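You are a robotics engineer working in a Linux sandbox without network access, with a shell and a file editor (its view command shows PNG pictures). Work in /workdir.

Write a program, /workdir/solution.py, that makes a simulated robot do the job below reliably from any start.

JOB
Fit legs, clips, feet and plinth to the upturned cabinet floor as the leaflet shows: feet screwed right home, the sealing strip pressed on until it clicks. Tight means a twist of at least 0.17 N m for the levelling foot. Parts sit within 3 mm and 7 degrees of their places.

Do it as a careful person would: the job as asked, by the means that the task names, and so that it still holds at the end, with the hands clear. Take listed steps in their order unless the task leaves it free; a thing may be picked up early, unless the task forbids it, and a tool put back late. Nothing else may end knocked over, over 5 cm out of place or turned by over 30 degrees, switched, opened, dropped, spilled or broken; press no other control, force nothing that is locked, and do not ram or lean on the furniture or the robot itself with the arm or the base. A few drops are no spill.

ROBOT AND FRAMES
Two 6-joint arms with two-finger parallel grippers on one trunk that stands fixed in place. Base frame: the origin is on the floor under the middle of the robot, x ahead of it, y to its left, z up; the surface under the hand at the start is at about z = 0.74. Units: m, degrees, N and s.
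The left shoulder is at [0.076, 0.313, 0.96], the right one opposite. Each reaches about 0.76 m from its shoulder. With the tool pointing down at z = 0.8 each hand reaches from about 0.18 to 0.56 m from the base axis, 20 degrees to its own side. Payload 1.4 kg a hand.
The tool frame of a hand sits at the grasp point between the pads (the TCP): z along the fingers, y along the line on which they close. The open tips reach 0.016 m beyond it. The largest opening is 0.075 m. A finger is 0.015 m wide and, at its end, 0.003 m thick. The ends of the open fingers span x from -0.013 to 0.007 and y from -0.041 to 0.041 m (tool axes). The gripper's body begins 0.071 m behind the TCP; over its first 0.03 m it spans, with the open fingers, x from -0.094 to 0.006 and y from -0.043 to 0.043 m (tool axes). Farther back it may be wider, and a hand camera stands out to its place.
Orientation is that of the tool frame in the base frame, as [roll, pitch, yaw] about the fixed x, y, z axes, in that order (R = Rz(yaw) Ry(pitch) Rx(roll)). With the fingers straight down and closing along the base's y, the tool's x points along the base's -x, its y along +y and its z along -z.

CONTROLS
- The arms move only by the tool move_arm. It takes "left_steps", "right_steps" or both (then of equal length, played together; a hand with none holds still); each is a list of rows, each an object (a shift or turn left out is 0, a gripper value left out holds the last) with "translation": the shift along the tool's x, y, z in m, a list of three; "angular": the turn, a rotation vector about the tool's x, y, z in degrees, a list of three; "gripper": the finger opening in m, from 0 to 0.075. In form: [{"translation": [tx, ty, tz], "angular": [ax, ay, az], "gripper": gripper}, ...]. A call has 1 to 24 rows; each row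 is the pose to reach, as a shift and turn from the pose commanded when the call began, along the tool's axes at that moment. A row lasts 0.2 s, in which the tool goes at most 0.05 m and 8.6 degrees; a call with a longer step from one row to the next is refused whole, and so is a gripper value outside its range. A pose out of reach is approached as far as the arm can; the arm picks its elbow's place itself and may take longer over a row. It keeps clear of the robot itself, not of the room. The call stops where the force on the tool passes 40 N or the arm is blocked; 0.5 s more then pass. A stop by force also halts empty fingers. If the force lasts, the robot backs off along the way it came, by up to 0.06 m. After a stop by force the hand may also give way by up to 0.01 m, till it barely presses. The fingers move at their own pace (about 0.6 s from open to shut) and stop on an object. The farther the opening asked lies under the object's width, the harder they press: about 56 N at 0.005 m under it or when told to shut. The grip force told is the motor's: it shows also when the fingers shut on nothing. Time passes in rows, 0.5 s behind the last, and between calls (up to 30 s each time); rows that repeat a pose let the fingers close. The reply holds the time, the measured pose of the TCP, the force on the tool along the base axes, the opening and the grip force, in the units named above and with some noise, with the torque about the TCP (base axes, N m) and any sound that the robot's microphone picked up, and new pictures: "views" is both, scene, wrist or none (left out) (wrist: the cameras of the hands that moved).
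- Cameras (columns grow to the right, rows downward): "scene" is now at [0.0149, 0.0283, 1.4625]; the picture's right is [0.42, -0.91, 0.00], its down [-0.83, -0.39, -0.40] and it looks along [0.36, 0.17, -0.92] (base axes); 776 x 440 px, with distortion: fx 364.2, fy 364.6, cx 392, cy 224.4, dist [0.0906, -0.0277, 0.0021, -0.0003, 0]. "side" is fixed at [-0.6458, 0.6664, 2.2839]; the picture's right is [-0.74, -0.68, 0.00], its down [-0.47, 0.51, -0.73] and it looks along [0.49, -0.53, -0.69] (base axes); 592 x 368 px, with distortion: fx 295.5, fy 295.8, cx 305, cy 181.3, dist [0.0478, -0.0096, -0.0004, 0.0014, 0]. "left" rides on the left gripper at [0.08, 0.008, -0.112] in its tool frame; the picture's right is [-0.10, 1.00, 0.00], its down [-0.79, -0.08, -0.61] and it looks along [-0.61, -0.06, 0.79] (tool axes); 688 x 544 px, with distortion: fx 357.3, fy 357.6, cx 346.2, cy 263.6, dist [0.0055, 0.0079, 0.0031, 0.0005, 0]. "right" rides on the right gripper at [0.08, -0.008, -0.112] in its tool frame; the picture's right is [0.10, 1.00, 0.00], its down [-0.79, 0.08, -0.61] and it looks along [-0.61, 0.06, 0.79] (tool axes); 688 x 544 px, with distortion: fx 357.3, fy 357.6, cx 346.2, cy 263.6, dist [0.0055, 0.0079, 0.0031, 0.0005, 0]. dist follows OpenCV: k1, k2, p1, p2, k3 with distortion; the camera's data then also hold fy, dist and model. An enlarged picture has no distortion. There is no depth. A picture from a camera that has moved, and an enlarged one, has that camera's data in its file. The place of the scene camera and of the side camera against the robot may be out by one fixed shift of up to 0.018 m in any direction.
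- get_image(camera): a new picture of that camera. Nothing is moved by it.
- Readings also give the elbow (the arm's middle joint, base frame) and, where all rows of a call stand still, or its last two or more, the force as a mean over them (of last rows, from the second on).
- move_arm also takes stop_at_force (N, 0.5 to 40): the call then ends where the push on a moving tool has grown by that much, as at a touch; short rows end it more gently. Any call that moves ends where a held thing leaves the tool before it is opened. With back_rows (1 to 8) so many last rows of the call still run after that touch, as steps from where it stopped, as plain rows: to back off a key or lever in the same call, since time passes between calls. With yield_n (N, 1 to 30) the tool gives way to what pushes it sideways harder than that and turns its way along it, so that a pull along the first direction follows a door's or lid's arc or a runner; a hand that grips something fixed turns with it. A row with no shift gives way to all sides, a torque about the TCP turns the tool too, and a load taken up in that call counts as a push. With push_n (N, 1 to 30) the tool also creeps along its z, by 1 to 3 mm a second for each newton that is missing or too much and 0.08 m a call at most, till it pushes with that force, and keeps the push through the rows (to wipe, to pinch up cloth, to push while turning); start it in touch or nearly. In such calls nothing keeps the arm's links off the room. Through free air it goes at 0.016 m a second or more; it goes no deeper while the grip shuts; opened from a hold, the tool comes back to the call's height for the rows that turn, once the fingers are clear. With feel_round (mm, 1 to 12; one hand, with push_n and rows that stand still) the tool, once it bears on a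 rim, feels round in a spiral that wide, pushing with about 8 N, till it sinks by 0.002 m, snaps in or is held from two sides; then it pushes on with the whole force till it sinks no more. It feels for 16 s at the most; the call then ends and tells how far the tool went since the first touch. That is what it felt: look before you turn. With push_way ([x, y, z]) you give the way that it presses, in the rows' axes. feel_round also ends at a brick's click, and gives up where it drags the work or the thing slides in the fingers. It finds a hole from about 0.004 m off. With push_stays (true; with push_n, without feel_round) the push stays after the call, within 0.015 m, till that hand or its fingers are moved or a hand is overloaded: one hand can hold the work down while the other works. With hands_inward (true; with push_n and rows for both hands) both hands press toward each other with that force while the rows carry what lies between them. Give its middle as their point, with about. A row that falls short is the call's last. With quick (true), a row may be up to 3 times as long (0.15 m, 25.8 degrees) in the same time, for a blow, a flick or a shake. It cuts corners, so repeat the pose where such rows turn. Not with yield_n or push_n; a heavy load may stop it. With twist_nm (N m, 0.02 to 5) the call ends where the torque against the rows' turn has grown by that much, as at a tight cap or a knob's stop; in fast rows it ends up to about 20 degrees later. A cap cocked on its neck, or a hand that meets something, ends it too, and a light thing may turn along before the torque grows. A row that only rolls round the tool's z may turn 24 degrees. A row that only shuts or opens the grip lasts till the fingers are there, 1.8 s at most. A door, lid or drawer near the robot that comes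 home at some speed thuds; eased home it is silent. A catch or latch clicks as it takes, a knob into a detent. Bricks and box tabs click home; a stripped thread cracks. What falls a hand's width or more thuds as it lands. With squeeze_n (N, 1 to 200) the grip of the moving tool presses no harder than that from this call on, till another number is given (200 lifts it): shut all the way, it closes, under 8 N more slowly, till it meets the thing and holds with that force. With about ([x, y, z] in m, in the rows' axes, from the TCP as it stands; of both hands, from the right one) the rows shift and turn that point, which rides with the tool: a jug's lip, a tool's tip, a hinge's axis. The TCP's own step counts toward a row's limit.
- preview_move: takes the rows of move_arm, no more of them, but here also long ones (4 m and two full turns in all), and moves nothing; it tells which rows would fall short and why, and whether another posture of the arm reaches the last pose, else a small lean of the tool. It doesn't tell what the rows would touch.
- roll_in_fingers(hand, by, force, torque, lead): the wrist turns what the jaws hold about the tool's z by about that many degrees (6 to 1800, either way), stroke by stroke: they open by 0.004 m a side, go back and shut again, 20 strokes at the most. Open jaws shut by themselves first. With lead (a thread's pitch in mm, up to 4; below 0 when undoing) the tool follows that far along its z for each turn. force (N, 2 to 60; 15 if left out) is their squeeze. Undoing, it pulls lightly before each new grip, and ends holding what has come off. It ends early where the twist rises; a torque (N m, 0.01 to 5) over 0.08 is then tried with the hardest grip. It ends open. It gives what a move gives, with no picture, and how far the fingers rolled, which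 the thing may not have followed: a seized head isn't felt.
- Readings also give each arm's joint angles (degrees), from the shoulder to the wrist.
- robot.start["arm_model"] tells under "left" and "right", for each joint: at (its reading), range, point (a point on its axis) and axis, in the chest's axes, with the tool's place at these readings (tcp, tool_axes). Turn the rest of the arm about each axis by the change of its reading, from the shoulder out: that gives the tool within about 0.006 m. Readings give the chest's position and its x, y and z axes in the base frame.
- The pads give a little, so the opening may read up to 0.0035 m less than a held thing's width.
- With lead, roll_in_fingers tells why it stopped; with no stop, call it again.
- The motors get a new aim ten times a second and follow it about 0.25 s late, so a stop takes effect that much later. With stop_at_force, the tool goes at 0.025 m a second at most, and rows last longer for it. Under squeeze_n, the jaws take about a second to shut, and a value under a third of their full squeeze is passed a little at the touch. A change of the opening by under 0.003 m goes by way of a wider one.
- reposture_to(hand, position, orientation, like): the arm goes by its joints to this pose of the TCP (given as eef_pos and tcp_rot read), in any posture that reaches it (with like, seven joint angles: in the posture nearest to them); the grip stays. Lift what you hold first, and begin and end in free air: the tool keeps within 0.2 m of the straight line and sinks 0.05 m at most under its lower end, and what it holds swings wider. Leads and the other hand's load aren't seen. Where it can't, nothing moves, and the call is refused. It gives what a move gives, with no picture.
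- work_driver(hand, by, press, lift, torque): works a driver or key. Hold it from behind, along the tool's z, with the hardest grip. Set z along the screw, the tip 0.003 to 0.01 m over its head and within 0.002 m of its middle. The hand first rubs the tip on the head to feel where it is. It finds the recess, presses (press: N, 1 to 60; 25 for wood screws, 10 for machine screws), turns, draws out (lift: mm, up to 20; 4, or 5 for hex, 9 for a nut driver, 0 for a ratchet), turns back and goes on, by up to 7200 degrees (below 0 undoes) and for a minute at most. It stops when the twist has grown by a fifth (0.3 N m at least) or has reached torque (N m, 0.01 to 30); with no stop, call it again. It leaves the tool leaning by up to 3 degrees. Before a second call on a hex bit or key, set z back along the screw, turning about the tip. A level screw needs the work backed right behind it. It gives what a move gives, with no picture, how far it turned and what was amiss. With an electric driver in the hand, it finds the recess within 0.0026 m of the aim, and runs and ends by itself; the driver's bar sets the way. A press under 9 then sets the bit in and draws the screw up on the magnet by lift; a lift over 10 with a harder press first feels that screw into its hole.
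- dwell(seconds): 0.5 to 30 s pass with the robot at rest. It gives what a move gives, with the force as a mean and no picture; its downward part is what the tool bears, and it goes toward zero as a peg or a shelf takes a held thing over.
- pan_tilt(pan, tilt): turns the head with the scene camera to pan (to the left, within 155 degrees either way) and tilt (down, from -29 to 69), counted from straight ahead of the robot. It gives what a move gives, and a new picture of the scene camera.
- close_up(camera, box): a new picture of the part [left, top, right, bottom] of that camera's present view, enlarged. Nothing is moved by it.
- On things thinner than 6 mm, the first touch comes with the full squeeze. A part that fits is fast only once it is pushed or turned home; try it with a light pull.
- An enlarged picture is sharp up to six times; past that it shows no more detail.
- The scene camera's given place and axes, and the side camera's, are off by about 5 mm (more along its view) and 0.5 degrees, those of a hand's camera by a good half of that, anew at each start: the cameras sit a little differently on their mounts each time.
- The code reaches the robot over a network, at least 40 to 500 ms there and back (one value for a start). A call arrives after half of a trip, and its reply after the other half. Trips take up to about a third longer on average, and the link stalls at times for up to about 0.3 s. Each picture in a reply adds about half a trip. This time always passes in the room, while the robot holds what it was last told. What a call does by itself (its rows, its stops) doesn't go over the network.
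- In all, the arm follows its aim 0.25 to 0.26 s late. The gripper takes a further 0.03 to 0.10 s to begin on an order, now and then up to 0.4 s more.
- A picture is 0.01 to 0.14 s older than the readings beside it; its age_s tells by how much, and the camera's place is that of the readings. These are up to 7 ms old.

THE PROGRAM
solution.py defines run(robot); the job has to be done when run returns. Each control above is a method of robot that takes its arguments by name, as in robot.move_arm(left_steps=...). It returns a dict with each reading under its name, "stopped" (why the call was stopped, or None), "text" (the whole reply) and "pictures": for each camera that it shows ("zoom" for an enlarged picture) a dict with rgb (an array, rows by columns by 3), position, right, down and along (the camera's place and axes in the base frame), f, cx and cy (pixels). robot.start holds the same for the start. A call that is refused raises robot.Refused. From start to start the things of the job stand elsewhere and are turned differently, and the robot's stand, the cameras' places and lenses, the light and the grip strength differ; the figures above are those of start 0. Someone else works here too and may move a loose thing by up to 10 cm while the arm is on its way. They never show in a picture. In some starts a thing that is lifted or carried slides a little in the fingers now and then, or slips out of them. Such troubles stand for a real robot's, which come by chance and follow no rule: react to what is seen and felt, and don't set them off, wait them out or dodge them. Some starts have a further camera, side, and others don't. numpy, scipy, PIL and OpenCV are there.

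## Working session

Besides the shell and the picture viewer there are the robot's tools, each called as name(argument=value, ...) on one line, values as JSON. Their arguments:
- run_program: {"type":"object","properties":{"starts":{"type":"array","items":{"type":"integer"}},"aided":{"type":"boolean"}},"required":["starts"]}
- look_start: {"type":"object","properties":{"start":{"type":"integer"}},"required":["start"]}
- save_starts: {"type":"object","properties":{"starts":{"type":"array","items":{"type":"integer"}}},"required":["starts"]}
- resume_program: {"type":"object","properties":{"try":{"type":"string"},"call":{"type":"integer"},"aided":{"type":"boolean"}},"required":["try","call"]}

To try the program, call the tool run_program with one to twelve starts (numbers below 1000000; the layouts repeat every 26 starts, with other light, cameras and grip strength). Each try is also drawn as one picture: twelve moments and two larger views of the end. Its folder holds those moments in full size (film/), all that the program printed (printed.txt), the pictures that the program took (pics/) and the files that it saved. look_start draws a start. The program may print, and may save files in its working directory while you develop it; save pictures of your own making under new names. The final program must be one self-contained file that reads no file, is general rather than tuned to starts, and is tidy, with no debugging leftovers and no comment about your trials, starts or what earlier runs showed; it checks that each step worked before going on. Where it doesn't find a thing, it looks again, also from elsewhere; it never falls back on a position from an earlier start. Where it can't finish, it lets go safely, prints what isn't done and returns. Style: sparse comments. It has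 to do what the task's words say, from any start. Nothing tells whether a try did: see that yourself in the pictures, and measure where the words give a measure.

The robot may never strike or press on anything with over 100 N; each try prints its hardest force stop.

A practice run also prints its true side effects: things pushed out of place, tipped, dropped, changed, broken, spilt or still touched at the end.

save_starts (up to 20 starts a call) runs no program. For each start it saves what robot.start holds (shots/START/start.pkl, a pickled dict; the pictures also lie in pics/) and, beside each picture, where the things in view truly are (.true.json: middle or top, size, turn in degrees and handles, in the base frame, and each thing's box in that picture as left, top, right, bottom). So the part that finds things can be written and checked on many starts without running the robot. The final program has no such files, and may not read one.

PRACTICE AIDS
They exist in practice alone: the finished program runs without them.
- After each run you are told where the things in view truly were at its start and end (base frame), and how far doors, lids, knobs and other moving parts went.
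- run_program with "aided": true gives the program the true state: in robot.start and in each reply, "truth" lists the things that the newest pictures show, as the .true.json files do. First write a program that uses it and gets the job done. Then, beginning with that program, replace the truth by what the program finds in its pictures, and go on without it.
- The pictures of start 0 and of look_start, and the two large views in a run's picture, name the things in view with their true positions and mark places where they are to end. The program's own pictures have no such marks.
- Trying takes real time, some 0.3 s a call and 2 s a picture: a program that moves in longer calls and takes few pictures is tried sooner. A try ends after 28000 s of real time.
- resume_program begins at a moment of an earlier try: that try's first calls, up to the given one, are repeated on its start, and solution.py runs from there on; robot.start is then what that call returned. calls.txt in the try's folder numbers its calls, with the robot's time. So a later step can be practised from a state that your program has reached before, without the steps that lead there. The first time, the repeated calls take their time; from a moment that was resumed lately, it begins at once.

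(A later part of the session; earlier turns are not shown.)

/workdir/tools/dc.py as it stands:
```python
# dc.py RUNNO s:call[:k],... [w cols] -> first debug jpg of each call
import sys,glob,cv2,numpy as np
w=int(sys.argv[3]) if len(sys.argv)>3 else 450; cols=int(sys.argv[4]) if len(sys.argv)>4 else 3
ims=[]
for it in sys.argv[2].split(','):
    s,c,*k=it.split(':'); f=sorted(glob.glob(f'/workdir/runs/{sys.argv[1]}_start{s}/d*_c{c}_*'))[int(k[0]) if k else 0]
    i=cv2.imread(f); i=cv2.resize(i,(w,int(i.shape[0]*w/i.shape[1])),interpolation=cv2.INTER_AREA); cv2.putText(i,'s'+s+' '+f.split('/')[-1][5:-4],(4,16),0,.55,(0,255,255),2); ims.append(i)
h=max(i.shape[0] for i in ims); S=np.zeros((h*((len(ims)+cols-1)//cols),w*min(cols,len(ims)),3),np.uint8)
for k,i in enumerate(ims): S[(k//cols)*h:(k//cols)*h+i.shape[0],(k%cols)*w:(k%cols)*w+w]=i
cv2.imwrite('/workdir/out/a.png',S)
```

```bash
cd /workdir; cat tools/lg.sh; W=170 tools/lg.sh 026_start15 85 140 'look|travel'; (SKIP=1 python3 exp/dry.py 026_start15 > out/d1.txt 2>&1 & SKIP=1 python3 exp/dry.py 026_start25 > out/d2.txt 2>&1; wait); grep -v "travel\|entry\|stage" out/d1.txt | cut -c1-170; grep -v "travel\|entry\|stage" out/d2.txt | cut -c1-170
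```

```text
#!/bin/bash
# lg.sh RUN from to [exclude-regex]
grep -Ev "look |^\[[0-9 ]*\]     |^Trouble|${4:-travel}" /workdir/runs/$1/out.txt | awk -F'[][ ]' -v a=$2 -v b=$3 '$2>=a && $2<=b' | sed 's/ sd \[.*//; s/  */ /g; s/\[ /[/g' | cut -c1-${W:-170}
[91 205] entry [-1.39 0.49 -0.36] F [0.4 -0.1 0.1]
[95 209] entry [0.31 -0.71 0.7 ] F [-0.9 -0.4 0.7]
[96 211] stage 8 [0. 0. 0.] [0.38 1.29 10.88] F [-0.5 0.1 0.8] M [0.02 0. 0. ] 
[97 212] stage -3 [0. 0. 0.] [1.11 1.94 -0.89] F [-0.9 -0.4 -1. ] M [0.02 0.03 0. ] 
[100 217] refit leg 1.00 16 score 43 [-0.04 -0.29 -0.16 0.32 0.03 -0.77]
[100 217] FITTED leg truth: d [2. 1. 0.] tilt 0/0
[100 217] FETCH leg [0.66 -0.14 0.76] right cost 28.8 truth: d [-1. -2. 0.] tilt 94/94
[102 230] examine leg q 0.00 ev 0.46 moved [0.49 -4.16 -0.87] 6 deg truth: d [-2. 2. 1.] tilt 94/94
[102 230] TROUBLE the leg is not where it was <- advance:2275 fetch:2290 visit:1996 examine:1982
[110 237] overview ['0.97 253', '0.76 124', '0.56 124'] [0.43 0.09 0.74] -174.26002902618677
[110 237] REPORT cpu 56 extent [0.2 -0.52 1.02 0.72] missing {}
[110 237] FETCH leg [0.65 -0.13 0.76] right cost 29.0 truth: d [3. -2. -5.] tilt 94/95
[111 249] examine leg q 0.00 ev 0.52 moved [4.54 -0.64 -5.73] 2 deg truth: d [-2. -3. 1.] tilt 94/93
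[111 249] TROUBLE the leg is not where it was <- advance:2275 fetch:2290 visit:1996 examine:1982
[119 257] overview ['0.98 253', '0.74 124', '0.57 124'] [0.43 0.09 0.74] -174.26137100615085
[119 257] REPORT cpu 65 extent [0.2 -0.52 1.02 0.72] missing {}
[119 257] FETCH leg [0.66 -0.14 0.76] right cost 29.1 truth: d [-1. -1. -0.] tilt 94/94
[120 268] examine leg q 1.03 ev 0.54 moved [-0.01 -4.07 -0.12] 4 deg truth: d [-1. 2. 0.] tilt 94/95
[121 272] examine leg q 0.00 ev 0.41 moved [-0.52 0.67 -1.05] 6 deg truth: d [-1. 2. 1.] tilt 94/96
[121 272] TROUBLE the leg is not where it was <- advance:2275 fetch:2290 visit:1996 examine:1982
[129 279] overview ['0.97 253', '0.75 124', '0.59 124'] [0.43 0.09 0.74] -174.2634281087704
[129 279] REPORT cpu 75 extent [0.2 -0.52 1.02 0.72] missing {}
[129 279] FETCH leg [0.66 -0.14 0.76] right cost 29.1 truth: d [-1. -1. -0.] tilt 94/95
[130 290] examine leg q 0.00 ev 0.65 moved [0.56 0.97 -0.44] 5 deg truth: d [-2. -3. 0.] tilt 94/94
[130 290] TROUBLE the leg is not where it was <- advance:2275 fetch:2290 visit:1996 examine:1982
[138 297] overview ['0.97 253', '0.74 124', '0.57 124'] [0.43 0.09 0.74] -174.27462728420383
[138 297] REPORT cpu 83 extent [0.2 -0.52 1.02 0.72] missing {}
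[138 297] FETCH leg [0.66 -0.14 0.76] right cost 29.1 truth: d [-1. -1. -0.] tilt 94/95
[139 308] examine leg q 1.65 ev 0.71 moved [-1.57 -1.18 0.11] 1 deg truth: d [1. -0. -0.] tilt 94/95
[140 311] examine leg q 1.30 ev 0.59 moved [-0.34 0.24 0.77] 1 deg truth: d [1. -0. -1.] tilt 94/95
[0 0] FETCH plinth [0.4  0.61 0.76] left cost inf truth: none
[12 24] FETCH plinth [0.4  0.65 0.76] left cost inf truth: none
[23 43] under [ 0.19 -0.31  0.31 -0.01  0.15 -0.03] [0 0 0]
[24 43] shut 15.0 0 [0 0 0]
[27 54] SHOWN False truth: none
[27 54] DELIVER plinth left [('insert', inf), ('hand_over', 33.5)]
[33 67] reach [-0.14 -0.36  0.04  0.18  0.28 -0.07] [0 0 0]
[34 68] shut 14.0 of 16.0 0 [0 0 0]
[38 77] DELIVER plinth right [('insert', inf), ('hand_over', inf), ('set_down', 18.3)]
[44 89] FETCH plinth [ 0.39 -0.19  0.8 ] left cost 9.8 truth: none
[47 98] plan left cost 9.8 grasp [15. -8. 86.] w 16/28 tilt in part 30 world 30 take 6.1
[54 109] at [-0.15 -0.39  0.62 -0.63 -0.14 -0.85] [0 0 0]
[55 110] shut 14.0 of 16.0 0 [0 0 0]
[56 111] DELIVER plinth left [('insert', 3.3)]
[70 130]   last [ 0.   -0.   -0.01] F [0 0 0] M [0. 0. 0.]
[72 133] INSPECT plinth [-0.  0.  0.] truth: none
[72 133] FITTED plinth truth: none
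[72 133] FETCH sealing strip [ 0.4  -0.4   0.75] right cost 18.6 truth: none
[76 143] plan right cost 19.7 grasp [-50.   0.  -4.] w 23/35 tilt in part 180 world 5 take 0.9
[83 153] at [-0.32 -0.29 -0.44  0.06 -0.08 -0.03] [0 0 0]
[84 154] shut 20.6 of 22.6 0 [0 0 0]
[85 156] DELIVER sealing strip right [('insert', inf), ('hand_over', 17.4)]
[92 172] reach [ 0.06 -0.35 -0.2   0.39 -0.71 -0.15] [0 0 0]
[93 173] shut 20.6 of 22.6 0 [0 0 0]
[96 180] DELIVER sealing strip left [('insert', 6.2)]
[106 194]   push [11.54 -3.61 -8.54] F [0 0 0] ['']
[109 198] INSPECT sealing strip [0. 0. 0.] truth: none
[109 198] FITTED sealing strip truth: none
[115 207]   press 0 10 [ 0.47 -0.97  0.36 -1.78 -2.57  5.16] F [0 0 0] ['heard: snap']
All parts are fitted.
026_start15 calls 119 sim 216 cpu 14
[0 0] FETCH plinth [0.5  0.78 0.76] left cost inf truth: none
[12 23] FETCH plinth [0.5  0.82 0.76] left cost inf truth: none
[24 43] FETCH plinth [0.5  0.85 0.76] left cost inf truth: none
[35 60] under [ 0.39 -0.12  0.7   0.05  0.05 -0.01] [0 0 0]
[36 61] shut 15.0 0 [0 0 0]
[39 71] SHOWN False truth: none
[39 71] DELIVER plinth left [('insert', inf), ('hand_over', 33.9)]
[46 85] reach [ 0.16 -0.34 -0.18 -0.05 -0.89  0.02] [0 0 0]
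[47 86] shut 14.0 of 16.0 0 [0 0 0]
[50 94] DELIVER plinth right [('insert', inf), ('hand_over', 46.5), ('set_down', 14.9)]
[57 107] FETCH plinth [0.45 0.   0.8 ] left cost 4.8 truth: none
[59 115] plan left cost 4.8 grasp [ 0. -8. 86.] w 16/28 tilt in part 15 world 15 take 3.4
[66 125] at [-0.16 -0.43  0.68 -0.39 -0.13 -0.92] [0 0 0]
[67 126] shut 14.0 of 16.0 0 [0 0 0]
[68 128] DELIVER plinth left [('insert', 1.2)]
[84 148]   last [-0.    0.   -0.02] F [0 0 0] M [0. 0. 0.]
[86 151] INSPECT plinth [ 0. -0.  0.] truth: none
[86 151] FITTED plinth truth: none
[86 151] FETCH sealing strip [ 0.42 -0.11  0.76] left cost 11.2 truth: none
[87 154] plan left cost 11.2 grasp [75. -0. 18.] w 23/35 tilt in part 0 world 3 take 5.1
[94 164] at [ 0.28  0.21 -0.62  0.52 -0.35  0.03] [0 0 0]
[95 165] shut 20.6 of 22.6 0 [0 0 0]
[96 167] DELIVER sealing strip left [('insert', 4.5)]
[107 182]   push [ 3.85 -3.86 -4.86] F [0 0 0] ['']
[110 186] INSPECT sealing strip [0. 0. 0.] truth: none
[110 186] FITTED sealing strip truth: none
[116 193]   press 0 10 [ 0.5  -0.49  0.78 -2.54 -2.35  4.61] F [0 0 0] ['heard: snap']
All parts are fitted.
026_start25 calls 120 sim 201 cpu 12
```

```bash
cd /workdir; cat src/find.py | sed -n 1,310p; python3 tools/dc.py 026 15:102,15:111,15:121,15:130,15:139,15:140 600 3
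```

```text
# ---------------------------------------------------------------- finding things

PLAN_CELL, PLAN_CORNER, PLAN_SIZE = 0.004, np.array([0.0, -0.8]), (260, 450)


def mosaic(whole, tiles, frame):
    """One sharp view made of enlarged parts of a picture."""
    f = np.median([tile['f'] for tile in tiles])
    low = np.min([-np.array([t['cx'], t['cy']]) / t['f'] for t in tiles], 0)
    high = np.max([(np.array(t['rgb'].shape[1::-1]) - [t['cx'], t['cy']]) / t['f'] for t in tiles], 0)
    size, centre = ((high - low) * f).astype(int), -low * f

    def warped(view, image):
        k = view.f / f
        return cv2.warpAffine(image, np.column_stack([np.diag(k), view.c - k * (centre - 0.5)]), tuple(size),
                              flags=cv2.INTER_LINEAR | cv2.WARP_INVERSE_MAP)

    coarse = warped(whole, whole.rgb)
    rgb = coarse.copy()
    for tile in (View(tile, frame) for tile in tiles):
        sharp, inside = warped(tile, tile.rgb), warped(tile, np.full(tile.rgb.shape[:2], 255, np.uint8)) == 255
        plain = inside & (coarse.max(-1) < 235) & (coarse.max(-1) > 30)
        gain = coarse[plain].mean(0) / sharp[plain].mean(0) if plain.any() else 1
        rgb[inside] = np.where(sharp[inside] > 250, 255, np.minimum(sharp[inside] * gain, 255))
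    return View({'rgb': rgb, 'f': f, 'cx': centre[0], 'cy': centre[1]}, frame)


def plan_view(view, z):
    """The tones of a picture, laid out as seen from above on the plane at this height."""
    cells = np.stack(np.meshgrid(*map(np.arange, PLAN_SIZE), indexing='ij'), -1)
    pixels = view.project(np.concatenate([PLAN_CORNER + PLAN_CELL * cells, np.full(PLAN_SIZE + (1,), z)], -1))[0]
    return view.tone(pixels, 2)


def match_plan(plan, shape, turns, paint, method):
    """The pose on the table at which a flat shape, painted by its materials, is most like the plan view."""
    half = int(shape.radius / PLAN_CELL) + 4
    cells = np.stack(np.meshgrid(*[np.arange(-half, half + 1)] * 2, indexing='ij'), -1).reshape(-1, 2)
    solids = Solids([Frame(np.eye(4), None, shape)])
    hit = solids.cast(5 * UP, unit(np.column_stack([cells * PLAN_CELL, np.full(len(cells), -5.0)])))[1]
    hit = hit.reshape(2 * half + 1, -1)
    drawn = paint[np.where(hit < 0, TABLE, solids.materials[hit])].astype(np.float32)
    mask = cv2.dilate((hit >= 0).astype(np.uint8), np.ones((7, 7)))
    best = (-1, 0, 0, 0)
    for turn in turns:
        M = cv2.getRotationMatrix2D((half, half), turn, 1)
        score = cv2.matchTemplate(plan, cv2.warpAffine(drawn, M, mask.shape), method,
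                                  mask=cv2.warpAffine(mask, M, mask.shape, flags=cv2.INTER_NEAREST))
        _, top, _, (j, i) = cv2.minMaxLoc(np.where(np.isfinite(score), score, 0))
        best = max(best, (top, turn, i, j))
    _, turn, i, j = best
    return pose(rz(turn), [*(PLAN_CORNER + PLAN_CELL * np.array([i + half, j + half])), TABLE_Z])


def level(turn, shift):
    """The spread of a thing that lies flat on the table."""
    return spreads((0.01, 0.01, turn), (shift, shift, 0.01))


def families(step, span, *leans):
    return [[rz(turn) @ lean for turn in range(0, span, step)] for lean in leans]


I3 = np.eye(3)
COUNT = {PLINTH: 1, STRIP: 1, LEG: 4, FOOT: 4, CLIP: 2}
SAME = {LEG: [pose(rz(turn)) for turn in range(0, 360, 90)], FOOT: [pose(rz(turn)) for turn in range(0, 360, 15)],
        CLIP: [at(), at(z=20) @ pose(ry(180))], PLINTH: [at()], STRIP: [at(), pose(rz(180))], LEAFLET: [at()]}
RESTS = {
    LEG: families(18, 90, I3, rx(180)) + families(15, 360, ry(94), ry(76), ry(104)) + families(45, 360, ry(20)),
    FOOT: [[I3], [rx(180)]] + families(30, 360, ry(23), ry(70)),
    CLIP: families(15, 360, I3, rx(22), rx(-22), ry(22), ry(-22), ry(90)),
    PLINTH: families(6, 360, I3, rx(10), rx(-10), rx(90), rx(-90)),
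    STRIP: families(4, 180, I3, rx(180)) + families(4, 360, rx(90)),
    LEAFLET: [[rz(turn) for turn in range(-130, -49, 4)]]}
LOOKALIKES = {
    LEG: [rz(30), rz(60), rx(180), rx(180) @ rz(45)],
    FOOT: [rx(180)],
    CLIP: [rz(90), rz(180), rz(270)],
    PLINTH: [ry(180), rz(180), rx(180)],
    STRIP: [rx(180)],
    LEAFLET: []}


class Study:
    """A view at half size, with how well each material suits each pixel and what is known to be there."""

    def __init__(self, view, bodies):
        self.view = view
        tone = view.tones[2].copy()
        label = render(view, bodies + view.hiders, 2)[1]
        excess, known = tone - TONES[label], np.isin(label, (TABLE, WOOD))
        cast = np.median(excess[known if known.sum() > 1500 else label != ROBOT], 0)
        known = (known & (np.linalg.norm((excess - cast)[..., 1:], axis=-1) < 0.05)).astype(np.float32)
        light, weight = (cv2.GaussianBlur(image, (0, 0), 14) for image in (known * (excess - cast)[..., 0], known))
        tone[..., 0] -= light / (weight + 0.03)
        self.odds = likelihoods(tone - cast)
        # A black part beside the wood takes on its tint.
        np.maximum(self.odds[BLACK], self.odds[WOOD], out=self.odds[BLACK], where=view.tones[2][..., 0] - cast[0] < -1.3)
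        self.anything = np.maximum(self.odds[[WOOD, BROWN, ORANGE, TABLE]].max(0) - 1.5, self.odds[[BLACK, GREY]].max(0) - 3)
        self.odds = self.odds.astype(np.float16)
        self.explain(bodies)

    def explain(self, bodies):
        self.near, self.label = render(self.view, bodies + self.view.hiders, 2)
        blind = cv2.dilate(np.isin(self.label, (ROBOT, UNKNOWN)).astype(np.uint8), np.ones((7, 7)))
        self.open, self.plain = (blind == 0).astype(np.float32), self.anything.copy()
        for material in set(np.unique(self.label)) - {ROBOT, UNKNOWN}:
            there = cv2.dilate((self.label == material).astype(np.uint8), np.ones((3, 3))) > 0
            self.plain[there] = np.maximum(self.plain, self.odds[material])[there]

    def evidence(self, material):
        """From -1 to 1: whether this material suits each pixel better than what is known to be there."""
        return np.clip((self.odds[material] - self.plain) / 1.5, -1, 1) * self.open

    def shows(self, points):
        pixels, depth = self.view.project(points)
        column, row = np.clip(pixels // 2, 0, np.array(self.near.shape[::-1]) - 1).astype(int).T
        return self.view.inside(pixels, 15) & (self.near[row, column] * (depth - 0.015) < 1) & (depth > 0)

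    def box(self, body, stride=2):
        spots = self.view.project(apply(body.pose, body.shape.corners))[0] / stride
        return np.clip([spots.min(0), spots.max(0)], -200, 200 + self.view.size // stride).astype(int) + [[0], [1]]

    def judge(self, body):
        """The evidence for a body, and the area where it would stand out from what is behind it (square metres)."""
        (a, b), (c, d) = box = np.clip(self.box(body), 0, self.near.shape[::-1])
        near, label = render(self.view, [body], 2, box)
        row, column = np.nonzero((near > self.near[b:d, a:c] * 0.995) & (near > 0) & (self.open[b:d, a:c] > 0)
                                 & (label != self.label[b:d, a:c]))
        area = (2 / self.view.f[0] / near[row, column]) ** 2
        odds = self.odds[label[row, column], row + b, column + a] - self.plain[row + b, column + a]
        return float(np.clip(odds / 1.5, -1, 1) @ area), float(area.sum())

    def blobs(self, shape):
        """Unexplained patches of a shape's material: their area and their middle pixel."""
        mask = (cv2.blur(self.evidence(shape.materials[0]), (3, 3)) > 0.35).astype(np.uint8)
        if shape is not CLIP:
            mask = cv2.morphologyEx(mask, cv2.MORPH_OPEN, np.ones((3, 3)))
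        _, _, stats, middles = cv2.connectedComponentsWithStats(cv2.morphologyEx(mask, cv2.MORPH_CLOSE, np.ones((5, 5))))
        depths = self.view.project(self.view.ground(2 * middles[1:], TABLE_Z + 0.03))[1]
        areas = stats[1:, 4] * (2 * depths / self.view.f[0]) ** 2
        return [(area, 2 * middle) for area, middle, depth in zip(areas, middles[1:], depths)
                if area > 0.008 * shape.radius and 0.08 < depth < self.view.f[0] / 550]

    def landed(self, shape, turns, pixels, terrain):
        """Poses of a shape, so turned, that has come down along these pixels' rays onto the terrain."""
        points = (surface(shape) - shape.middle) @ np.swapaxes(turns, 1, 2)
        rises = np.arange(0, 0.12, 0.003)
        heights = TABLE_Z - points[..., 2].min(1)[:, None] + rises
        middles = np.stack([self.view.ground(pixels, z[:, None]) for z in heights.T], 1)
        poses = np.tile(np.eye(4), (len(turns), 1, 1))
        for T, R, spots, way in zip(poses, turns, points, middles):
            sunk = terrain.height(way[:, None] + spots) - way[:, None, 2] - spots[:, 2]
            cost = np.clip(sunk, 0, 0.015).mean(1) + 0.03 * rises - 0.5 * np.minimum(sunk.max(1), 0)
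            T[:3, :3], T[:3, 3] = R, way[cost.argmin()] - R @ shape.middle
        return poses

    def guesses(self, shape, pixel, terrain):
        """For each way of resting, the bodies whose outlines best cover the evidence near a pixel."""
        depth = self.view.project(self.view.ground(pixel, TABLE_Z + 0.03))[1]
        size = shape.radius * self.view.f[0] / depth
        k = int(np.clip(size / (100 if shape.radius > 0.1 else 50) + 0.5, 1, 4))
        evidence, pad = self.evidence(shape.materials[0]) * (self.near * (depth - shape.radius) < 1), 400
        evidence = np.pad(cv2.blur(evidence, (k | 1, k | 1))[::k, ::k], pad)
        ranked = []
        for turns in map(np.array, RESTS[shape]):
            pixels, reach = np.tile(pixel, (len(turns), 1)), min(int(0.4 * size / k) + 1, 150)
            for _ in range(2):
                scores = []
                for T, spot in zip(self.landed(shape, turns, pixels, terrain), pixels):
                    body = Frame(T, None, shape)
                    box = self.box(body, 2 * k)
                    outline = (render(self.view, [body], 2 * k, box)[1] == shape.materials[0]).astype(np.float32)
                    (a, b), (c, d) = box + pad + [[-reach], [reach]]
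                    _, score, _, shift = cv2.minMaxLoc(cv2.matchTemplate(evidence[b:d, a:c], outline, cv2.TM_CCORR))
                    spot += 2 * k * (np.array(shift) - reach)
                    scores.append(score)
                order = np.argsort(scores)[::-1][:len(turns) // 2 + 1]
                turns, pixels, reach = turns[order], pixels[order], reach // 3 + 1
            poses = self.landed(shape, turns, pixels, terrain)
            unlike = [i for i, T in enumerate(poses) if turn_between(shape, T, poses[0]) > 30][:1]
            ranked += [(scores[order[i]], Frame(poses[i], None, shape)) for i in [0] + unlike]
        top = max(score for score, _ in ranked)
        return [body for score, body in sorted(ranked, key=lambda entry: -entry[0]) if score >= top - 0.4 * abs(top)][:9]


def turn_between(shape, A, B):
    return min(gap(A, B @ same)[1] for same in SAME[shape])


def round_middle(body, turn, shift):
    """The spread of turns about a body's middle and of shifts, along the base's axes."""
    R = body.pose[:3, :3]
    return spreads(turn, shift, pose(R, -R @ body.shape.middle))


def unrest(body, terrain):
    """How far a body would still drop or topple; it may be a little beside where it is thought to be."""
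    leans = np.array([I3] + [rz(turn) @ rx(10) @ rz(-turn) for turn in range(0, 360, 45)])
    points = (surface(body.shape, 0.005) - body.shape.middle) @ np.swapaxes(leans @ body.pose[:3, :3], 1, 2)
    drops = []
    for shift in np.array([(0, 0, 0), (3, 0, 0), (-3, 0, 0), (0, 3, 0), (0, -3, 0)]) * MM:
        rest = (terrain.height(body.middle + shift + points) - points[..., 2]).max(1)
        drops.append(rest[0] - rest.min() + 0.3 * min(abs(body.middle[2] - rest[0]), 0.008))
    return min(drops)


def habit(body):
    """How usual it is for a body to lie as it does, as merit for each picture."""
    _, y, z = body.pose[:3, 2]
    return 1e-4 * {PLINTH: 1.4 * y + 2 * z, STRIP: 12 * z * z + z, FOOT: 0.6 * (z > 0.97)}.get(body.shape, 0)


def edge_score(traced):
    return sum(((e.trust > 0.15) & (abs(e.misses()) < 1.6)).sum() - 0.5 * len(e.trust) for e in traced)


def matched(views, body, bodies, radius=2.5):
    traced = trace(views, [body], bodies, 600)
    for edges in traced:
        edges.match(radius)
    return traced


def slide(views, body, bodies):
    """Moves a long body along itself where its ends clearly show elsewhere."""
    start, spread, prior = body.local, body.spread, (body.prior, body.weight)

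    def score(local, radius):
        body.local = local
        return edge_score(matched(views, body, bodies, radius))

    fits = [(score(start, 2) + 4, start, spread)]
    scores = {shift: score(start @ at(x=shift), 3) for shift in range(-100, 101, 4) if shift}
    for shift in sorted(scores, key=scores.get)[-3:]:
        body.local = start @ at(x=shift)
        body.expect(spread + spreads(0.3, (4, 0.5, 0.5)))
        fit(views, [body], bodies, [body], (5, 3, 2))
        fits.append((score(body.local, 2) - abs(shift) / 25, body.local, body.spread))
    _, body.local, body.spread = max(fits, key=lambda result: result[0])
    body.prior, body.weight = prior


def merit(body, studies, traced):
    """How much of the pictures a body explains (square metres), and how well, from 0 to 2."""
    evidence, area = np.sum([study.judge(body) for study in studies], 0)
    share, count = support(traced, within=1.8)
    plausible = count >= 25 and share > 0.45 and evidence > 0.1 * area
    return evidence + edge_score(traced) * (34 if body.shape.radius > 0.1 else 17) * MM ** 2, evidence / area + share if plausible else 0


def lookalikes(body):
    centre = pose(None, body.shape.middle if body.shape is not CLIP else (0, 0, 0.01))
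    return [Frame(body.pose @ centre @ pose(R) @ inv(centre), None, body.shape) for R in LOOKALIKES[body.shape]]


def best_guess(guesses, study, studies, bodies, terrain):
    """Fits guessed bodies to the pictures. Returns the best one, and how well they bear it out."""
    shape, spot = guesses[0].shape, guesses[0].middle
    others = [other for other in studies if other is not study and other.judge(guesses[0])[1] > 0.008 * shape.radius]
    studies = [study] + sorted(others, key=lambda other: other.view.project(spot)[1] / other.view.f[0])[:2]
    views = [other.view for other in studies]

    def tried(body):
        scene, loose = bodies + [body], round_middle(body, 2 if shape.radius > 0.1 else 6, (4, 4, 2))
        loose += spreads((5 * (shape is PLINTH) + 0.01, 0.01, 0.01), 0.01)
        body.expect(loose)
        search(trace(views[:1], [body], scene), body, loose, 300)
        fit(views[:1], [body], scene, [body], (4, 2.5), 150)
        if len(views) > 1:
            ray = np.append(np.zeros(3), unit(apply(inv(body.pose), views[0].frame.pose[:3, 3]) - shape.middle))
            search(trace(views[1:2], [body], scene), body, body.spread * 4 + np.outer(ray, ray) * 0.006 ** 2, 200)
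            body.expect(loose)
        traced = fit(views, [body], scene, [body], (5, 3.5, 2.5, 2), 150)
        score, quality = merit(body, studies, traced)
        score += habit(body) * len(studies) - 0.15 * unrest(body, terrain)
        DEBUG(shape, body, (score, quality), studies, traced, terrain)  #D
        return score, quality, body

    best = max(map(tried, guesses), key=lambda result: result[0])
    if best[1] > 0.8:
        best = max([best, *map(tried, lookalikes(best[2]))], key=lambda result: result[0])
        if shape in (PLINTH, STRIP):
            slide(views, body := best[2], bodies + [body])
            return body, merit(body, studies, matched(views, body, bodies + [body], 2))[1]
    return best[2], best[1]


def detect(shape, count, studies, bodies, terrain, empty=()):
    """Finds up to count more bodies of a shape; spots where the fingers met nothing are doubted."""
    found, tried, table = {}, [], Solids([body for body in bodies if body.shape.materials[0] == TABLE])
    while sum(quality > 1.5 for quality in found.values()) < count and len(tried) < count + 6:
        blobs = [(area, pixel, study) for study in studies for area, pixel in study.blobs(shape)
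                 if not any(study is other and np.linalg.norm(pixel - spot) < 12 for spot, other in tried)]
        if not blobs:
            break
        _, pixel, study = max(blobs, key=lambda blob: blob[0])
        tried.append((pixel, study))
        body, quality = best_guess(study.guesses(shape, pixel, terrain), study, studies, bodies + list(found), terrain)
        on_table = table.distance(np.array([[*body.middle[:2], TABLE_Z]]), 1.0)[0] < 0.012
        quality -= 0.4 * sum(np.linalg.norm(body.middle - spot) < 0.015 for spot in empty)
        if quality > 1.1 and on_table and all(np.linalg.norm(body.middle - other.middle) > 0.028 for other in found):
            found[body] = quality
            for study in studies:
                study.explain(bodies + list(found))
    return sorted(found, key=found.get, reverse=True)[:count]
```

View /workdir/out/a.png

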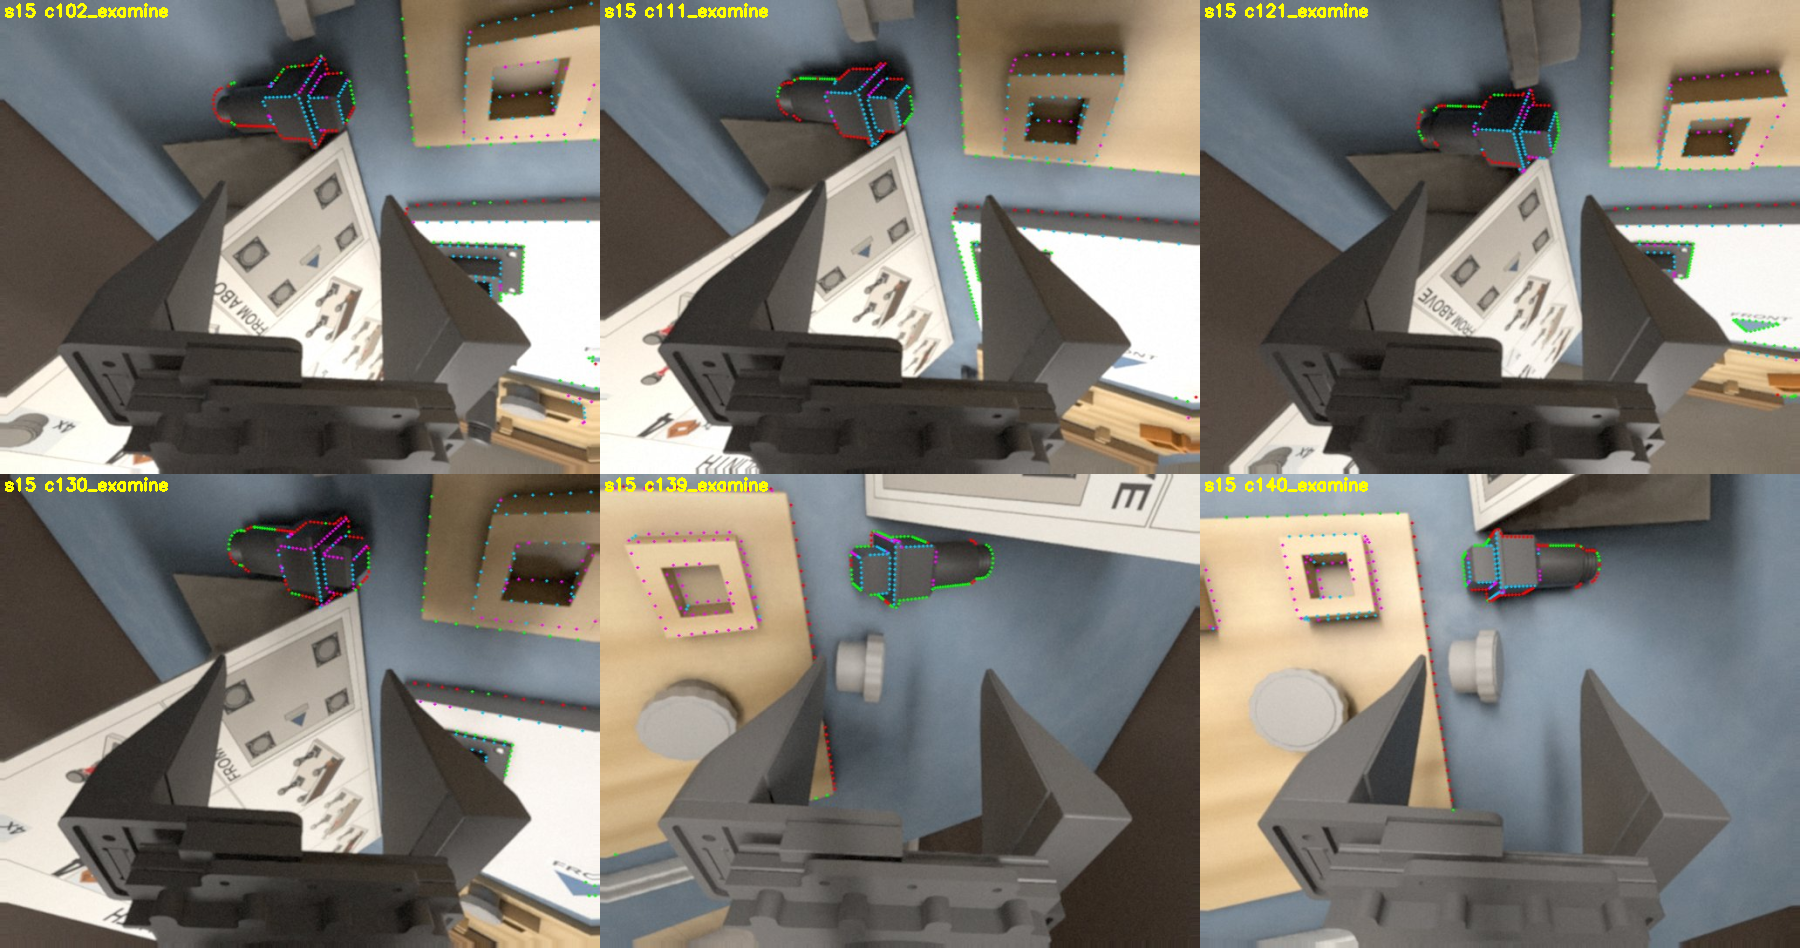

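```bash
cd /workdir; cat src/plan.py; W=170 tools/lg.sh 026_start4 172 200 'look'; W=170 tools/lg.sh 026_start24 166 176 'look'
```

```text
# ---------------------------------------------------------------- grasps and paths

def hand_probe():
    """Points on the hand: place (mm), the finger they ride on, how far open, and the room they need (mm)."""
    rows = []
    heights, *outline = np.array(FINGER[::-1]).T
    for z in (14.7, 7, -3, -15, -28, -42, -49, -55, -69):
        a, b, thick = (np.interp(z, heights, part) for part in outline)
        for x, side in itertools.product(np.linspace(a, b, int((b - a) / (7 - z / 8)) + 2), (-1, 1)):
            need = max(0, -z / 10)
            rows += [(x, 0, z, side, 0, need), (x, side * thick, z, side, 1, need)]
    for x, y in itertools.product(np.linspace(-94, 8, 6), np.linspace(-1, 1, 5)):
        rows += [(x, 45 * y, -69, 0, 0, 8), (x, 62 * y, -102, 0, 0, 10)]
    for z, t in itertools.product((-125, -160, -195), np.arange(6) * math.pi / 3):
        rows.append((-44 + 36 * math.cos(t), 36 * math.sin(t), z, 0, 0, 12))
    rows += [(x, y, z, 0, 0, 8) for x, y, z in itertools.product((64, 98), (-22, 0, 22), (-96, -130))]
    rows += [(x, 0, -118, 0, 0, 10) for x in (20, 42)]
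    return np.array(rows, float)


PROBE = hand_probe()
NEED = PROBE[:, 5] * MM
PLAY_ROOM = 0.012
TIP = np.array([0, 0, 0.0147])


def hand_points(width, opening, probe=PROBE):
    """The probe's points in the tool's frame, for fingers that sweep between two widths."""
    width, opening = np.asarray(width)[..., None], np.asarray(opening)[..., None]
    return probe[:, :3] * MM + (probe[:, 3] * np.where(probe[:, 4], opening, width) / 2)[..., None] * [0, 1, 0]


@functools.lru_cache(None)
def surface(shape, step=0.012):
    """Points along the edges of a shape, and across it."""
    points = np.concatenate([shape.lines[:, :3], shape.corners, shape.centres])
    return points[np.unique((points / step).round(), axis=0, return_index=True)[1]]


def fewest(costs, count):
    order = np.argsort(costs)[:count]
    return order[np.isfinite(costs[order])]


class Grasps:
    """Ways to hold a part: the tool's pose in the part's frame, the width between the pads, and a cost.
    The hand, so far open, may start askew of that pose; the part then turns to it as the fingers shut."""

    def __init__(self, poses, widths, costs, starts, openings):
        self.poses, self.widths, self.costs, self.starts, self.openings = poses, widths, costs, starts, openings

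    def __getitem__(self, index):
        return Grasps(*(values[index] for values in vars(self).values()))

    def __add__(self, other):
        return Grasps(*map(np.concatenate, zip(vars(self).values(), vars(other).values())))

    def dearer(self, costs):
        return Grasps(self.poses, self.widths, self.costs + costs, self.starts, self.openings)

    def best(self, count, chance=0):
        return self[fewest(self.costs + chance * DICE.random(len(self.costs)), count)]

    def play(self, shape):
        """The room between the open fingers and the part; 0 where the hand, open or shut, would be in its way."""
        solids = Solids([Frame(np.eye(4), None, shape)])
        shut, wide = (solids.distance(carried(poses, hand_points(widths, widths)).reshape(-1, 3), 0.01).reshape(-1, len(PROBE))
                      for poses, widths in ((self.poses, self.widths + 0.002), (self.starts, self.openings)))
        return wide.min(1).clip(0) * (shut > np.where(PROBE[:, 3], 0, 0.004)).all(1)


def grasp_table(rows, rolls=0):
    """Grasps from rows of: a spot between the pads, the hand's turn and tilt, the TCP's depth short of it, width, cost."""
    rows = np.array(rows, float)
    turn, tilt, depth, width, cost = rows.T[3:]
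    poses = np.tile(np.eye(4), (len(rows), 1, 1))
    poses[:, :3, :3] = Rotation.from_euler('yzx', np.column_stack([180 - tilt, turn, rolls + 0 * turn]), degrees=True).as_matrix()
    poses[:, :3, 3] = (rows[:, :3] - depth[:, None] * poses[:, :3, 2]) * MM
    return Grasps(poses, width * MM, cost, poses.copy(), width * MM + PLAY_ROOM)


@functools.lru_cache(None)
def usual_grasps(shape):
    every, turns, tilts = itertools.product, range(0, 360, 15), range(-180, 180, 15)

    def slant(tilt):
        return (math.sin(math.radians(tilt)) / 0.8) ** 2

    if shape is LEG:
        rows = [(0, 0, 66, turn, tilt, depth, 27.8, depth / 12 + (tilt / 70) ** 2)
                for turn, tilt, depth in every(turns, tilts, (1, 8)) if abs(tilt) <= (135 if depth > 1 else 60)]
    elif shape is CLIP:
        rows = [(0, -5.65 * ends, z, turn, tilt, 7, 40 + 11.3 * ends, ends + abs(z - 10) / 5 + slant(tilt))
                for (turn, ends), tilt, z in every(((0, 1), (90, 0), (180, 1), (270, 0)), range(-180, 180, 10), (3, 6, 8, 10, 12, 14, 17))]
    elif shape is FOOT:
        rows = [(0, 0, z, turn, tilt, depth, 49, (min(abs(tilt), 90) / 70) ** 2 + (z - 24) / 2)
                for turn, tilt, (z, depth) in every(turns, tilts, ((24, 3), (26, 8))) if z == 24 or abs(tilt) < 90]
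        rows += [(0, 0, 10, turn, tilt, 8, 36.1, 1) for turn, tilt in every(turns, tilts) if abs(tilt) >= 135]
    elif shape is PLINTH:
        rows = [(x, -8, z, turn, tilt, 0, 16, (x / 50) ** 2 + slant(tilt))
                for turn, tilt, x, z in every((0, 180), tilts, range(-135, 136, 15), (14, 86)) if (abs(tilt) <= 90) == (z > 50)]
    else:
        rows = [(x, 0, z, turn, tilt, 9, 22.6, (x / 70) ** 2 + abs(z - 7) / 4 + slant(tilt))
                for turn, tilt, x, z in every((0, 180), tilts, range(-100, 101, 25), (5, 7, 9))]
    grasps = grasp_table(rows)
    return grasps[grasps.play(shape) > 0]


@functools.lru_cache(None)
def alike(shape):
    """Which usual grasp each one becomes when the part is turned to where it looks the same."""
    poses = usual_grasps(shape).poses
    tree = KDTree(poses.reshape(-1, 16))
    return np.array([tree.query((same @ poses).reshape(-1, 16))[1] for same in SAME[shape]])


# Where else a part can be pinched: a box of spots, the hand's turns and roll, the width, whether a square's, the skew.
ROUND = range(0, 360, 2)
PINCHES = {
    LEG: [((0, 0, 50), (0, 0, 78), ROUND, 0, 27.8, 0, 5), ((0, 0, 85), (0, 0, 91), ROUND, 0, 21.7, 0, 4),
          ((0, 0, 24), (0, 0, 40), ROUND, 0, 30, 1, 5), ((0, 0, 6), (0, 0, 13), ROUND, 0, 22.1, 1, 5)],
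    CLIP: [((0, -12, 7), (0, 12, 13), (90, 270), 0, 40, 0, 9), ((-3, -5.65, 7), (3, -5.65, 13), (0, 180), 0, 51.3, 0, 7)],
    FOOT: [((0, 0, 23), (0, 0, 25), ROUND, 0, 49, 0, 5), ((0, 0, 6), (0, 0, 13), ROUND, 0, 36.1, 0, 5)],
    PLINTH: [((-140, -8, z - 6), (140, -8, z + 6), (0, 180), 0, 16, 0, 2) for z in (16, 84)]
    + [((x, 5, 22), (x, 7, 52), (90, 270), 0, 29.2, 0, 3) for x in (-105, 105)],
    STRIP: [((-120, 0, 6), (120, 0, 8), (0, 180), 0, 22.6, 0, 3), ((-120, 0, 7), (120, 0, 7), (0, 180), 90, 14, 0, 3)]}


def odd_grasps(part, terrain, seed):
    """Many more grasps, for a part that is hard to get at: those from above whose fingertips are free."""
    dice, rows, skews, count = np.random.default_rng(seed), [], [], 120000 // len(PINCHES[part.shape])
    for low, high, turns, _, width, square, skew in PINCHES[part.shape]:
        spots, turn, depth = dice.uniform(low, high, (count, 3)), dice.choice(turns, count), dice.uniform(0, 16, count)
        lever = np.linalg.norm(spots * MM - part.shape.middle, axis=1) / part.shape.radius
        skews.append(dice.normal(0, skew, (count, 3)) * [1, 0, 1])
        cornered = square * abs(np.sin(np.radians(2 * turn)))
        cost = 3 + (depth / 10) ** 4 + 6 * lever ** 2 + 6 * cornered ** 2 + (skews[-1] ** 2).sum(1) / skew ** 2 / 3
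        rows.append(np.column_stack([spots, turn, dice.uniform(-180, 180, count), depth, width * np.sqrt(1 + cornered), cost]))
    grasps = grasp_table(np.concatenate(rows), np.repeat([pinch[3] for pinch in PINCHES[part.shape]], count))
    grasps.starts[:, :3, :3] = grasps.poses[:, :3, :3] @ Rotation.from_rotvec(np.concatenate(skews), True).as_matrix()
    grasps.starts[:, :3, 3] += 0.008 * (grasps.poses - grasps.starts)[:, :3, 2]
    grasps.openings = grasps.widths + dice.uniform(0.005, 0.02, len(grasps.widths))
    grasps = grasps[grasps.starts[:, :3, 2] @ part.pose[2, :3] < 0]
    tips = carried(part.pose @ grasps.starts, hand_points(grasps.widths, grasps.openings, PROBE[PROBE[:, 2] > 14]))
    return grasps[(terrain.height(tips) < tips[..., 2]).all(1)]


class Terrain:
    """The height of all that stands on the table, also widened by each of several margins."""

    CELL, CORNER, SIZE = 0.002, np.array([-0.2, -0.75]), np.array([560, 880])
    MARGINS = np.array([0, 1, 2, 3, 5, 7, 10, 14]) * CELL

    def __init__(self, bodies, overhead):
        self.overhead = Solids(overhead)
        height = np.full(self.SIZE, TABLE_Z, np.float32)
        for body in bodies:
            T = body.pose
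            for planes, (_, corners) in zip(body.shape.planes @ inv(T), body.shape.solids):
                cells = self.cells(apply(T, corners))
                (x0, y0), (x1, y1) = cells.min(0), cells.max(0) + 1
                x, y = (self.CORNER[i] + self.CELL * np.arange(a, b) for i, (a, b) in enumerate(((x0, x1), (y0, y1))))
                top, bottom = 9.0, -9.0
                for a, b, c, d in planes[planes[:, :3].any(1)]:
                    level = (0.0004 - d - a * x[:, None] - b * y) / (c if abs(c) > 1e-6 else 1e-6)
                    top, bottom = (top, np.maximum(bottom, level)) if c < -1e-6 else (np.minimum(top, level), bottom)
                np.maximum(height[x0:x1, y0:y1], np.where(top > bottom, top, 0), out=height[x0:x1, y0:y1])
        layers = [height]
        for step in range(1, 15):
            height = cv2.dilate(height, cv2.getStructuringElement(cv2.MORPH_RECT if step % 2 else cv2.MORPH_CROSS, (3, 3)))
            if np.isclose(self.MARGINS, step * self.CELL).any():
                layers.append(height)
        self.layers = np.stack(layers, -1)

    def cells(self, points):
        return np.clip(np.rint((points[..., :2] - self.CORNER) / self.CELL).astype(int), 0, self.SIZE - 1)

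    def height(self, points, layer=0):
        cells = self.cells(points)
        return self.layers[cells[..., 0], cells[..., 1], layer]

    def room(self, points, need):
        """The least level room round each set of points beyond what they need; below 0 where they touch."""
        free = (self.height(points, slice(None)) < (points[..., 2] - need - 0.0015)[..., None]).sum(-1)
        return np.minimum((np.append(-0.004, self.MARGINS)[free] - need).min(-1), self.headroom(points))

    def headroom(self, points):
        """The least room that each set of points keeps from the walls and the robot itself."""
        return self.overhead.distance(points.reshape(-1, 3), 0.06).reshape(points.shape[:-1]).min(-1, initial=1) - 0.022


def way_out(poses):
    """The direction in which the open hand leaves a grasp: upward between the pads' planes, or backward."""
    closing = poses[..., :3, 1]
    up = UP - closing * closing[..., 2:]
    return unit(np.where(abs(closing[..., 2:]) < 0.5, up, -poses[..., :3, 2]))


def pose_costs(arm, poses, widths, openings, terrain, rise):
    """How awkward each tool pose is for the arm; infinite where it is out of reach or touches something."""
    out = way_out(poses)
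    raised = poses.copy()
    raised[:, :3, 3] += rise * out
    g, room = arm.roughly(poses)
    room = np.minimum(room, arm.roughly(raised)[1] + 2)
    gazing_off = np.clip(poses[:, 2, :3] @ [-0.61, 0, 0.79] + 0.6, 0, 0.6)
    costs = np.where(room > 3, 12 / np.maximum(room, 3) + (g[:, 4] / 1.2) ** 2 + 6 * gazing_off, np.inf)
    some = np.flatnonzero(room > 3)
    for chunk in np.array_split(some, len(some) // 400 + 1):
        points = carried(poses[chunk], hand_points(widths[chunk], openings[chunk]))
        free = np.minimum(terrain.room(points, NEED), terrain.room(arm.wrist(g[chunk]), 0.012))
        slanted = np.flatnonzero((out[chunk, 2] < 0.98) & (free >= 0))
        for share in (0.4, 1.0):
            moved = points[slanted] + share * rise * out[chunk][slanted, None]
            free[slanted] = np.minimum(free[slanted], terrain.room(moved, NEED))
        costs[chunk] += np.where(free >= 0, 0.008 / np.maximum(free, 0.0007), np.inf)
    return costs


def find_path(arm, goal, terrain, load=None, opening=OPEN):
    """Joint goals that lead to the goal clear of the terrain, and how deep the best way still cuts in."""
    points, start = hand_points(opening, opening)[::2], arm.goal
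    berth = np.full(len(arm.wrist(start)) + len(points), 0.035)
    if load is not None:
        points = np.concatenate([points, held := apply(load.local, surface(load.shape))])
        berth = np.append(berth, 0.03 + 0.17 * np.linalg.norm(held, axis=1))

    def cut(path):
        steps = np.concatenate([np.linspace(a, b, int(abs(b - a).max() / 0.05) + 2) for a, b in zip(path, path[1:])])
        poses, _, joints = chain(arm.hand, steps + arm.errors[ZERO])
        spots = np.concatenate([arm.wrist(steps), carried(arm.base @ poses, points)], 1)
        links = np.concatenate([joints[:, 2:5], (joints[:, 2:3] + joints[:, 3:4]) / 2], 1) - 0.04 * UP
        depth = np.maximum((terrain.height(spots, 4) + 0.01 - spots[..., 2]).max(1),
                           (terrain.height(links, 7) - links[..., 2]).max(1))
        close = np.maximum((terrain.height(spots, 7) + berth - spots[..., 2]).max(1), 0)
        headroom = np.minimum(terrain.headroom(spots), terrain.headroom(links[:, 1:3] + 0.04 * UP) - 0.03)
        depth = np.max([depth, 0.01 - headroom, 0.092 - np.linalg.norm(joints[:, 4, :2] - joints[:, 0, :2], axis=1)], 0)
        hard = np.maximum((terrain.height(spots, 1) - spots[..., 2]).max(1), -headroom - 0.01).clip(0)
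        return (300 * np.clip(depth, 0, 0.03).sum() + 30 * np.minimum(close, 0.05).sum() + 20 * (hard > 0).sum()
                + np.maximum(spots[..., 2].min(1) - 0.92, 0).sum() * (load is not None)), hard.max()

    def raised(g, rise, back):
        T = chain(arm.hand, g)[0]
        higher, room = inverse(arm.hand, shifted(T, rise * UP - back * unit((T[:3, 3] - root(arm.hand)) * [1, 1, 0])))
        return higher if room > 1 else g - [0, 2.2 * rise, 0, 0, 0, 0]

    paths = [[start, goal]]
    for rise, back in ((0.04, 0), (0.08, 0), (0.08, 0.06), (0.14, 0.03), (0.2, 0.08), (0.03, -0.05)):
        first, last = raised(start, rise, back), raised(goal, rise, back)
        paths += [[start, first, goal], [start, last, goal], [start, first, last, goal],
                  [start, raised((start + goal) / 2, rise, back), goal],
                  [start, first, raised((start + goal) / 2, rise + 0.04, back + 0.03), last, goal]]

    def length(path):
        return np.linalg.norm(np.diff(path, axis=0) * [1.5, 1.5, 1.5, 0.7, 0.7, 0.5], axis=1).sum()

    def detour(path):
        i = DICE.integers(1, len(path))
        via = path[i - 1] + DICE.random() * (path[i] - path[i - 1]) + DICE.normal(0, 0.4 * DICE.random(), 6)
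        return path[:i] + [np.clip(via, LOW + 0.03, HIGH - 0.03)] + path[i + (i < len(path) - 1 and DICE.random() < 0.5):]

    least, depth, best = np.inf, 0, None
    for _ in range(15):
        for path in sorted(paths, key=length):
            if length(path) < least:
                cost, deep = cut(path)
                if length(path) + cost < least:
                    least, depth, best = length(path) + cost, deep, path
        if depth <= 0:
            break
        paths = [detour(best) for _ in range(40)]
    return best[1:], depth


def viewpoints(arm, points, worth, distance, terrain, solids, clear=0.03):
    """The tool poses from which the hand's camera sees the most worth of these points, each with its score."""
    count = 4000
    aims = points[DICE.choice(len(points), count, p=worth / worth.sum())]
    back = unit(UP + DICE.normal(size=(count, 3)) * [0.45, 0.45, 0])
    right = unit(np.cross(DICE.normal(size=(count, 3)), back))
    cameras = np.tile(np.eye(4), (count, 1, 1))
    cameras[:, :3, :3] = np.stack([right, np.cross(right, back), -back], -1) @ rx(-19)
    cameras[:, :3, 3] = aims + back * distance * DICE.uniform(0.85, 1.2, (count, 1))
    g, room = arm.roughly(cameras @ arm.tool.local)
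    good = np.flatnonzero(room > 8)
    spots = np.concatenate([arm.wrist(g[good]), carried(cameras[good] @ arm.tool.local, hand_points(OPEN, OPEN)[::2])], 1)
    good = good[(terrain.room(spots, clear) > -clear + 0.02) & (terrain.headroom(spots) > 0.02)]
    if not len(good):
        return []
    q = carried(np.linalg.inv(cameras[good]), points)
    u, v = q[..., 0] / np.maximum(q[..., 2], 0.01), q[..., 1] / np.maximum(q[..., 2], 0.01)
    seen = (abs(u) < 0.85) & (abs(v) < 0.62) & (v < -0.2 + 2 * np.maximum(abs(u) - 0.3, 0))
    sharp = np.minimum(distance / np.linalg.norm(q, axis=-1), 1) ** 2
    fresh = np.minimum(np.linalg.norm(cameras[good, :3, 3] - arm.camera.pose[:3, 3], axis=1) / 0.12, 1)
    scores = (seen * sharp) @ worth * fresh / (1 + 0.1 * np.linalg.norm(g[good] - arm.goal, axis=1))
    options = []
    for i in np.argsort(-scores)[:60]:
        sight = points - cameras[good[i], :3, 3]
        open_view = seen[i] & (solids.cast(cameras[good[i], :3, 3], unit(sight))[0] > np.linalg.norm(sight, axis=1) - 0.01)
        options.append((scores[i] * (open_view @ worth) / (seen[i] @ worth + 1e-9), cameras[good[i]] @ arm.tool.local))
    return sorted(options, key=lambda option: -option[0])
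[172 369] stage 8 [-3. 0. -3.] [-1.65 0.17 12.14] F [-0.8 -2.6 10.7] M [-0.21 0.13 0.2 ] 
[176 374] entry [-1.43 -0.87 -3.11] F [-2.8 -1.4 -0.3]
[180 379] entry [-1.11 -0.55 -2.18] F [0.8 0.3 -0.7]
[181 381] stage 8 [0. 1.2 -3. ] [-2.01 0.87 13.46] F [-0.8 -1.7 2.4] M [-0.08 0.08 0.04] 
[185 385] entry [-0.09 -0.08 -1.91] F [-0.6 0.4 0.6]
[186 387] stage 8 [0. -1.2 3. ] [-2.98 -0.47 13.13] F [0.7 -0.7 8.3] M [-0.11 0.05 -0.14] 
[186 387] TROUBLE the leg does not go in <- advance:2269 deliver:2422 insert:2500 lower:2535
[191 393] DELIVER leg right [('insert', 13.1)]
[191 393] travel right [0.44 0.04 0.87] 2 cut 0.0
[192 395] refit leg 0.94 77 score 50 [-0.99 -2.39 0.24 1.08 -0.92 1.32]
[199 404] entry [-0.04 0.36 0.02] F [-2.3 -2. -0.1]
[200 406] stage 8 [0. 0. 0.] [-0.31 -0.44 9.28] F [0.6 0.4 0.1] M [-0.01 0.01 -0.01] 
[167 378] refit clip 0.95 73 score 42 [-0.44 -0.67 -0.67 -0.35 0.08 -1.65]
[167 378] FITTED clip truth: d [1. 1. 1.] tilt 0/0
[167 378] FETCH clip [0.19 0.03 0.76] left cost 14.0 truth: d [-0. 1. -0.] tilt 0/1
[167 378] travel left [0.24 0.01 0.83] 2 cut 0.0
[168 382] examine clip q 1.72 ev 0.93 moved [-0.24 0.46 0.28] 1 deg truth: d [0. 1. -1.] tilt 0/0
[168 382] plan left cost 14.0 grasp [3.5 -5.65 18.06] w 51/63 tilt in part 30 world 30 take 5.8
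[169 385] travel left [0.19 0.03 0.82] 2 cut 0.0
[170 389] examine: hidden
[172 391] TROUBLE the left arm stopped: out of reach <- advance:2275 fetch:2313 take:2322 steer:1001 line:987 follow:981 send:951
```

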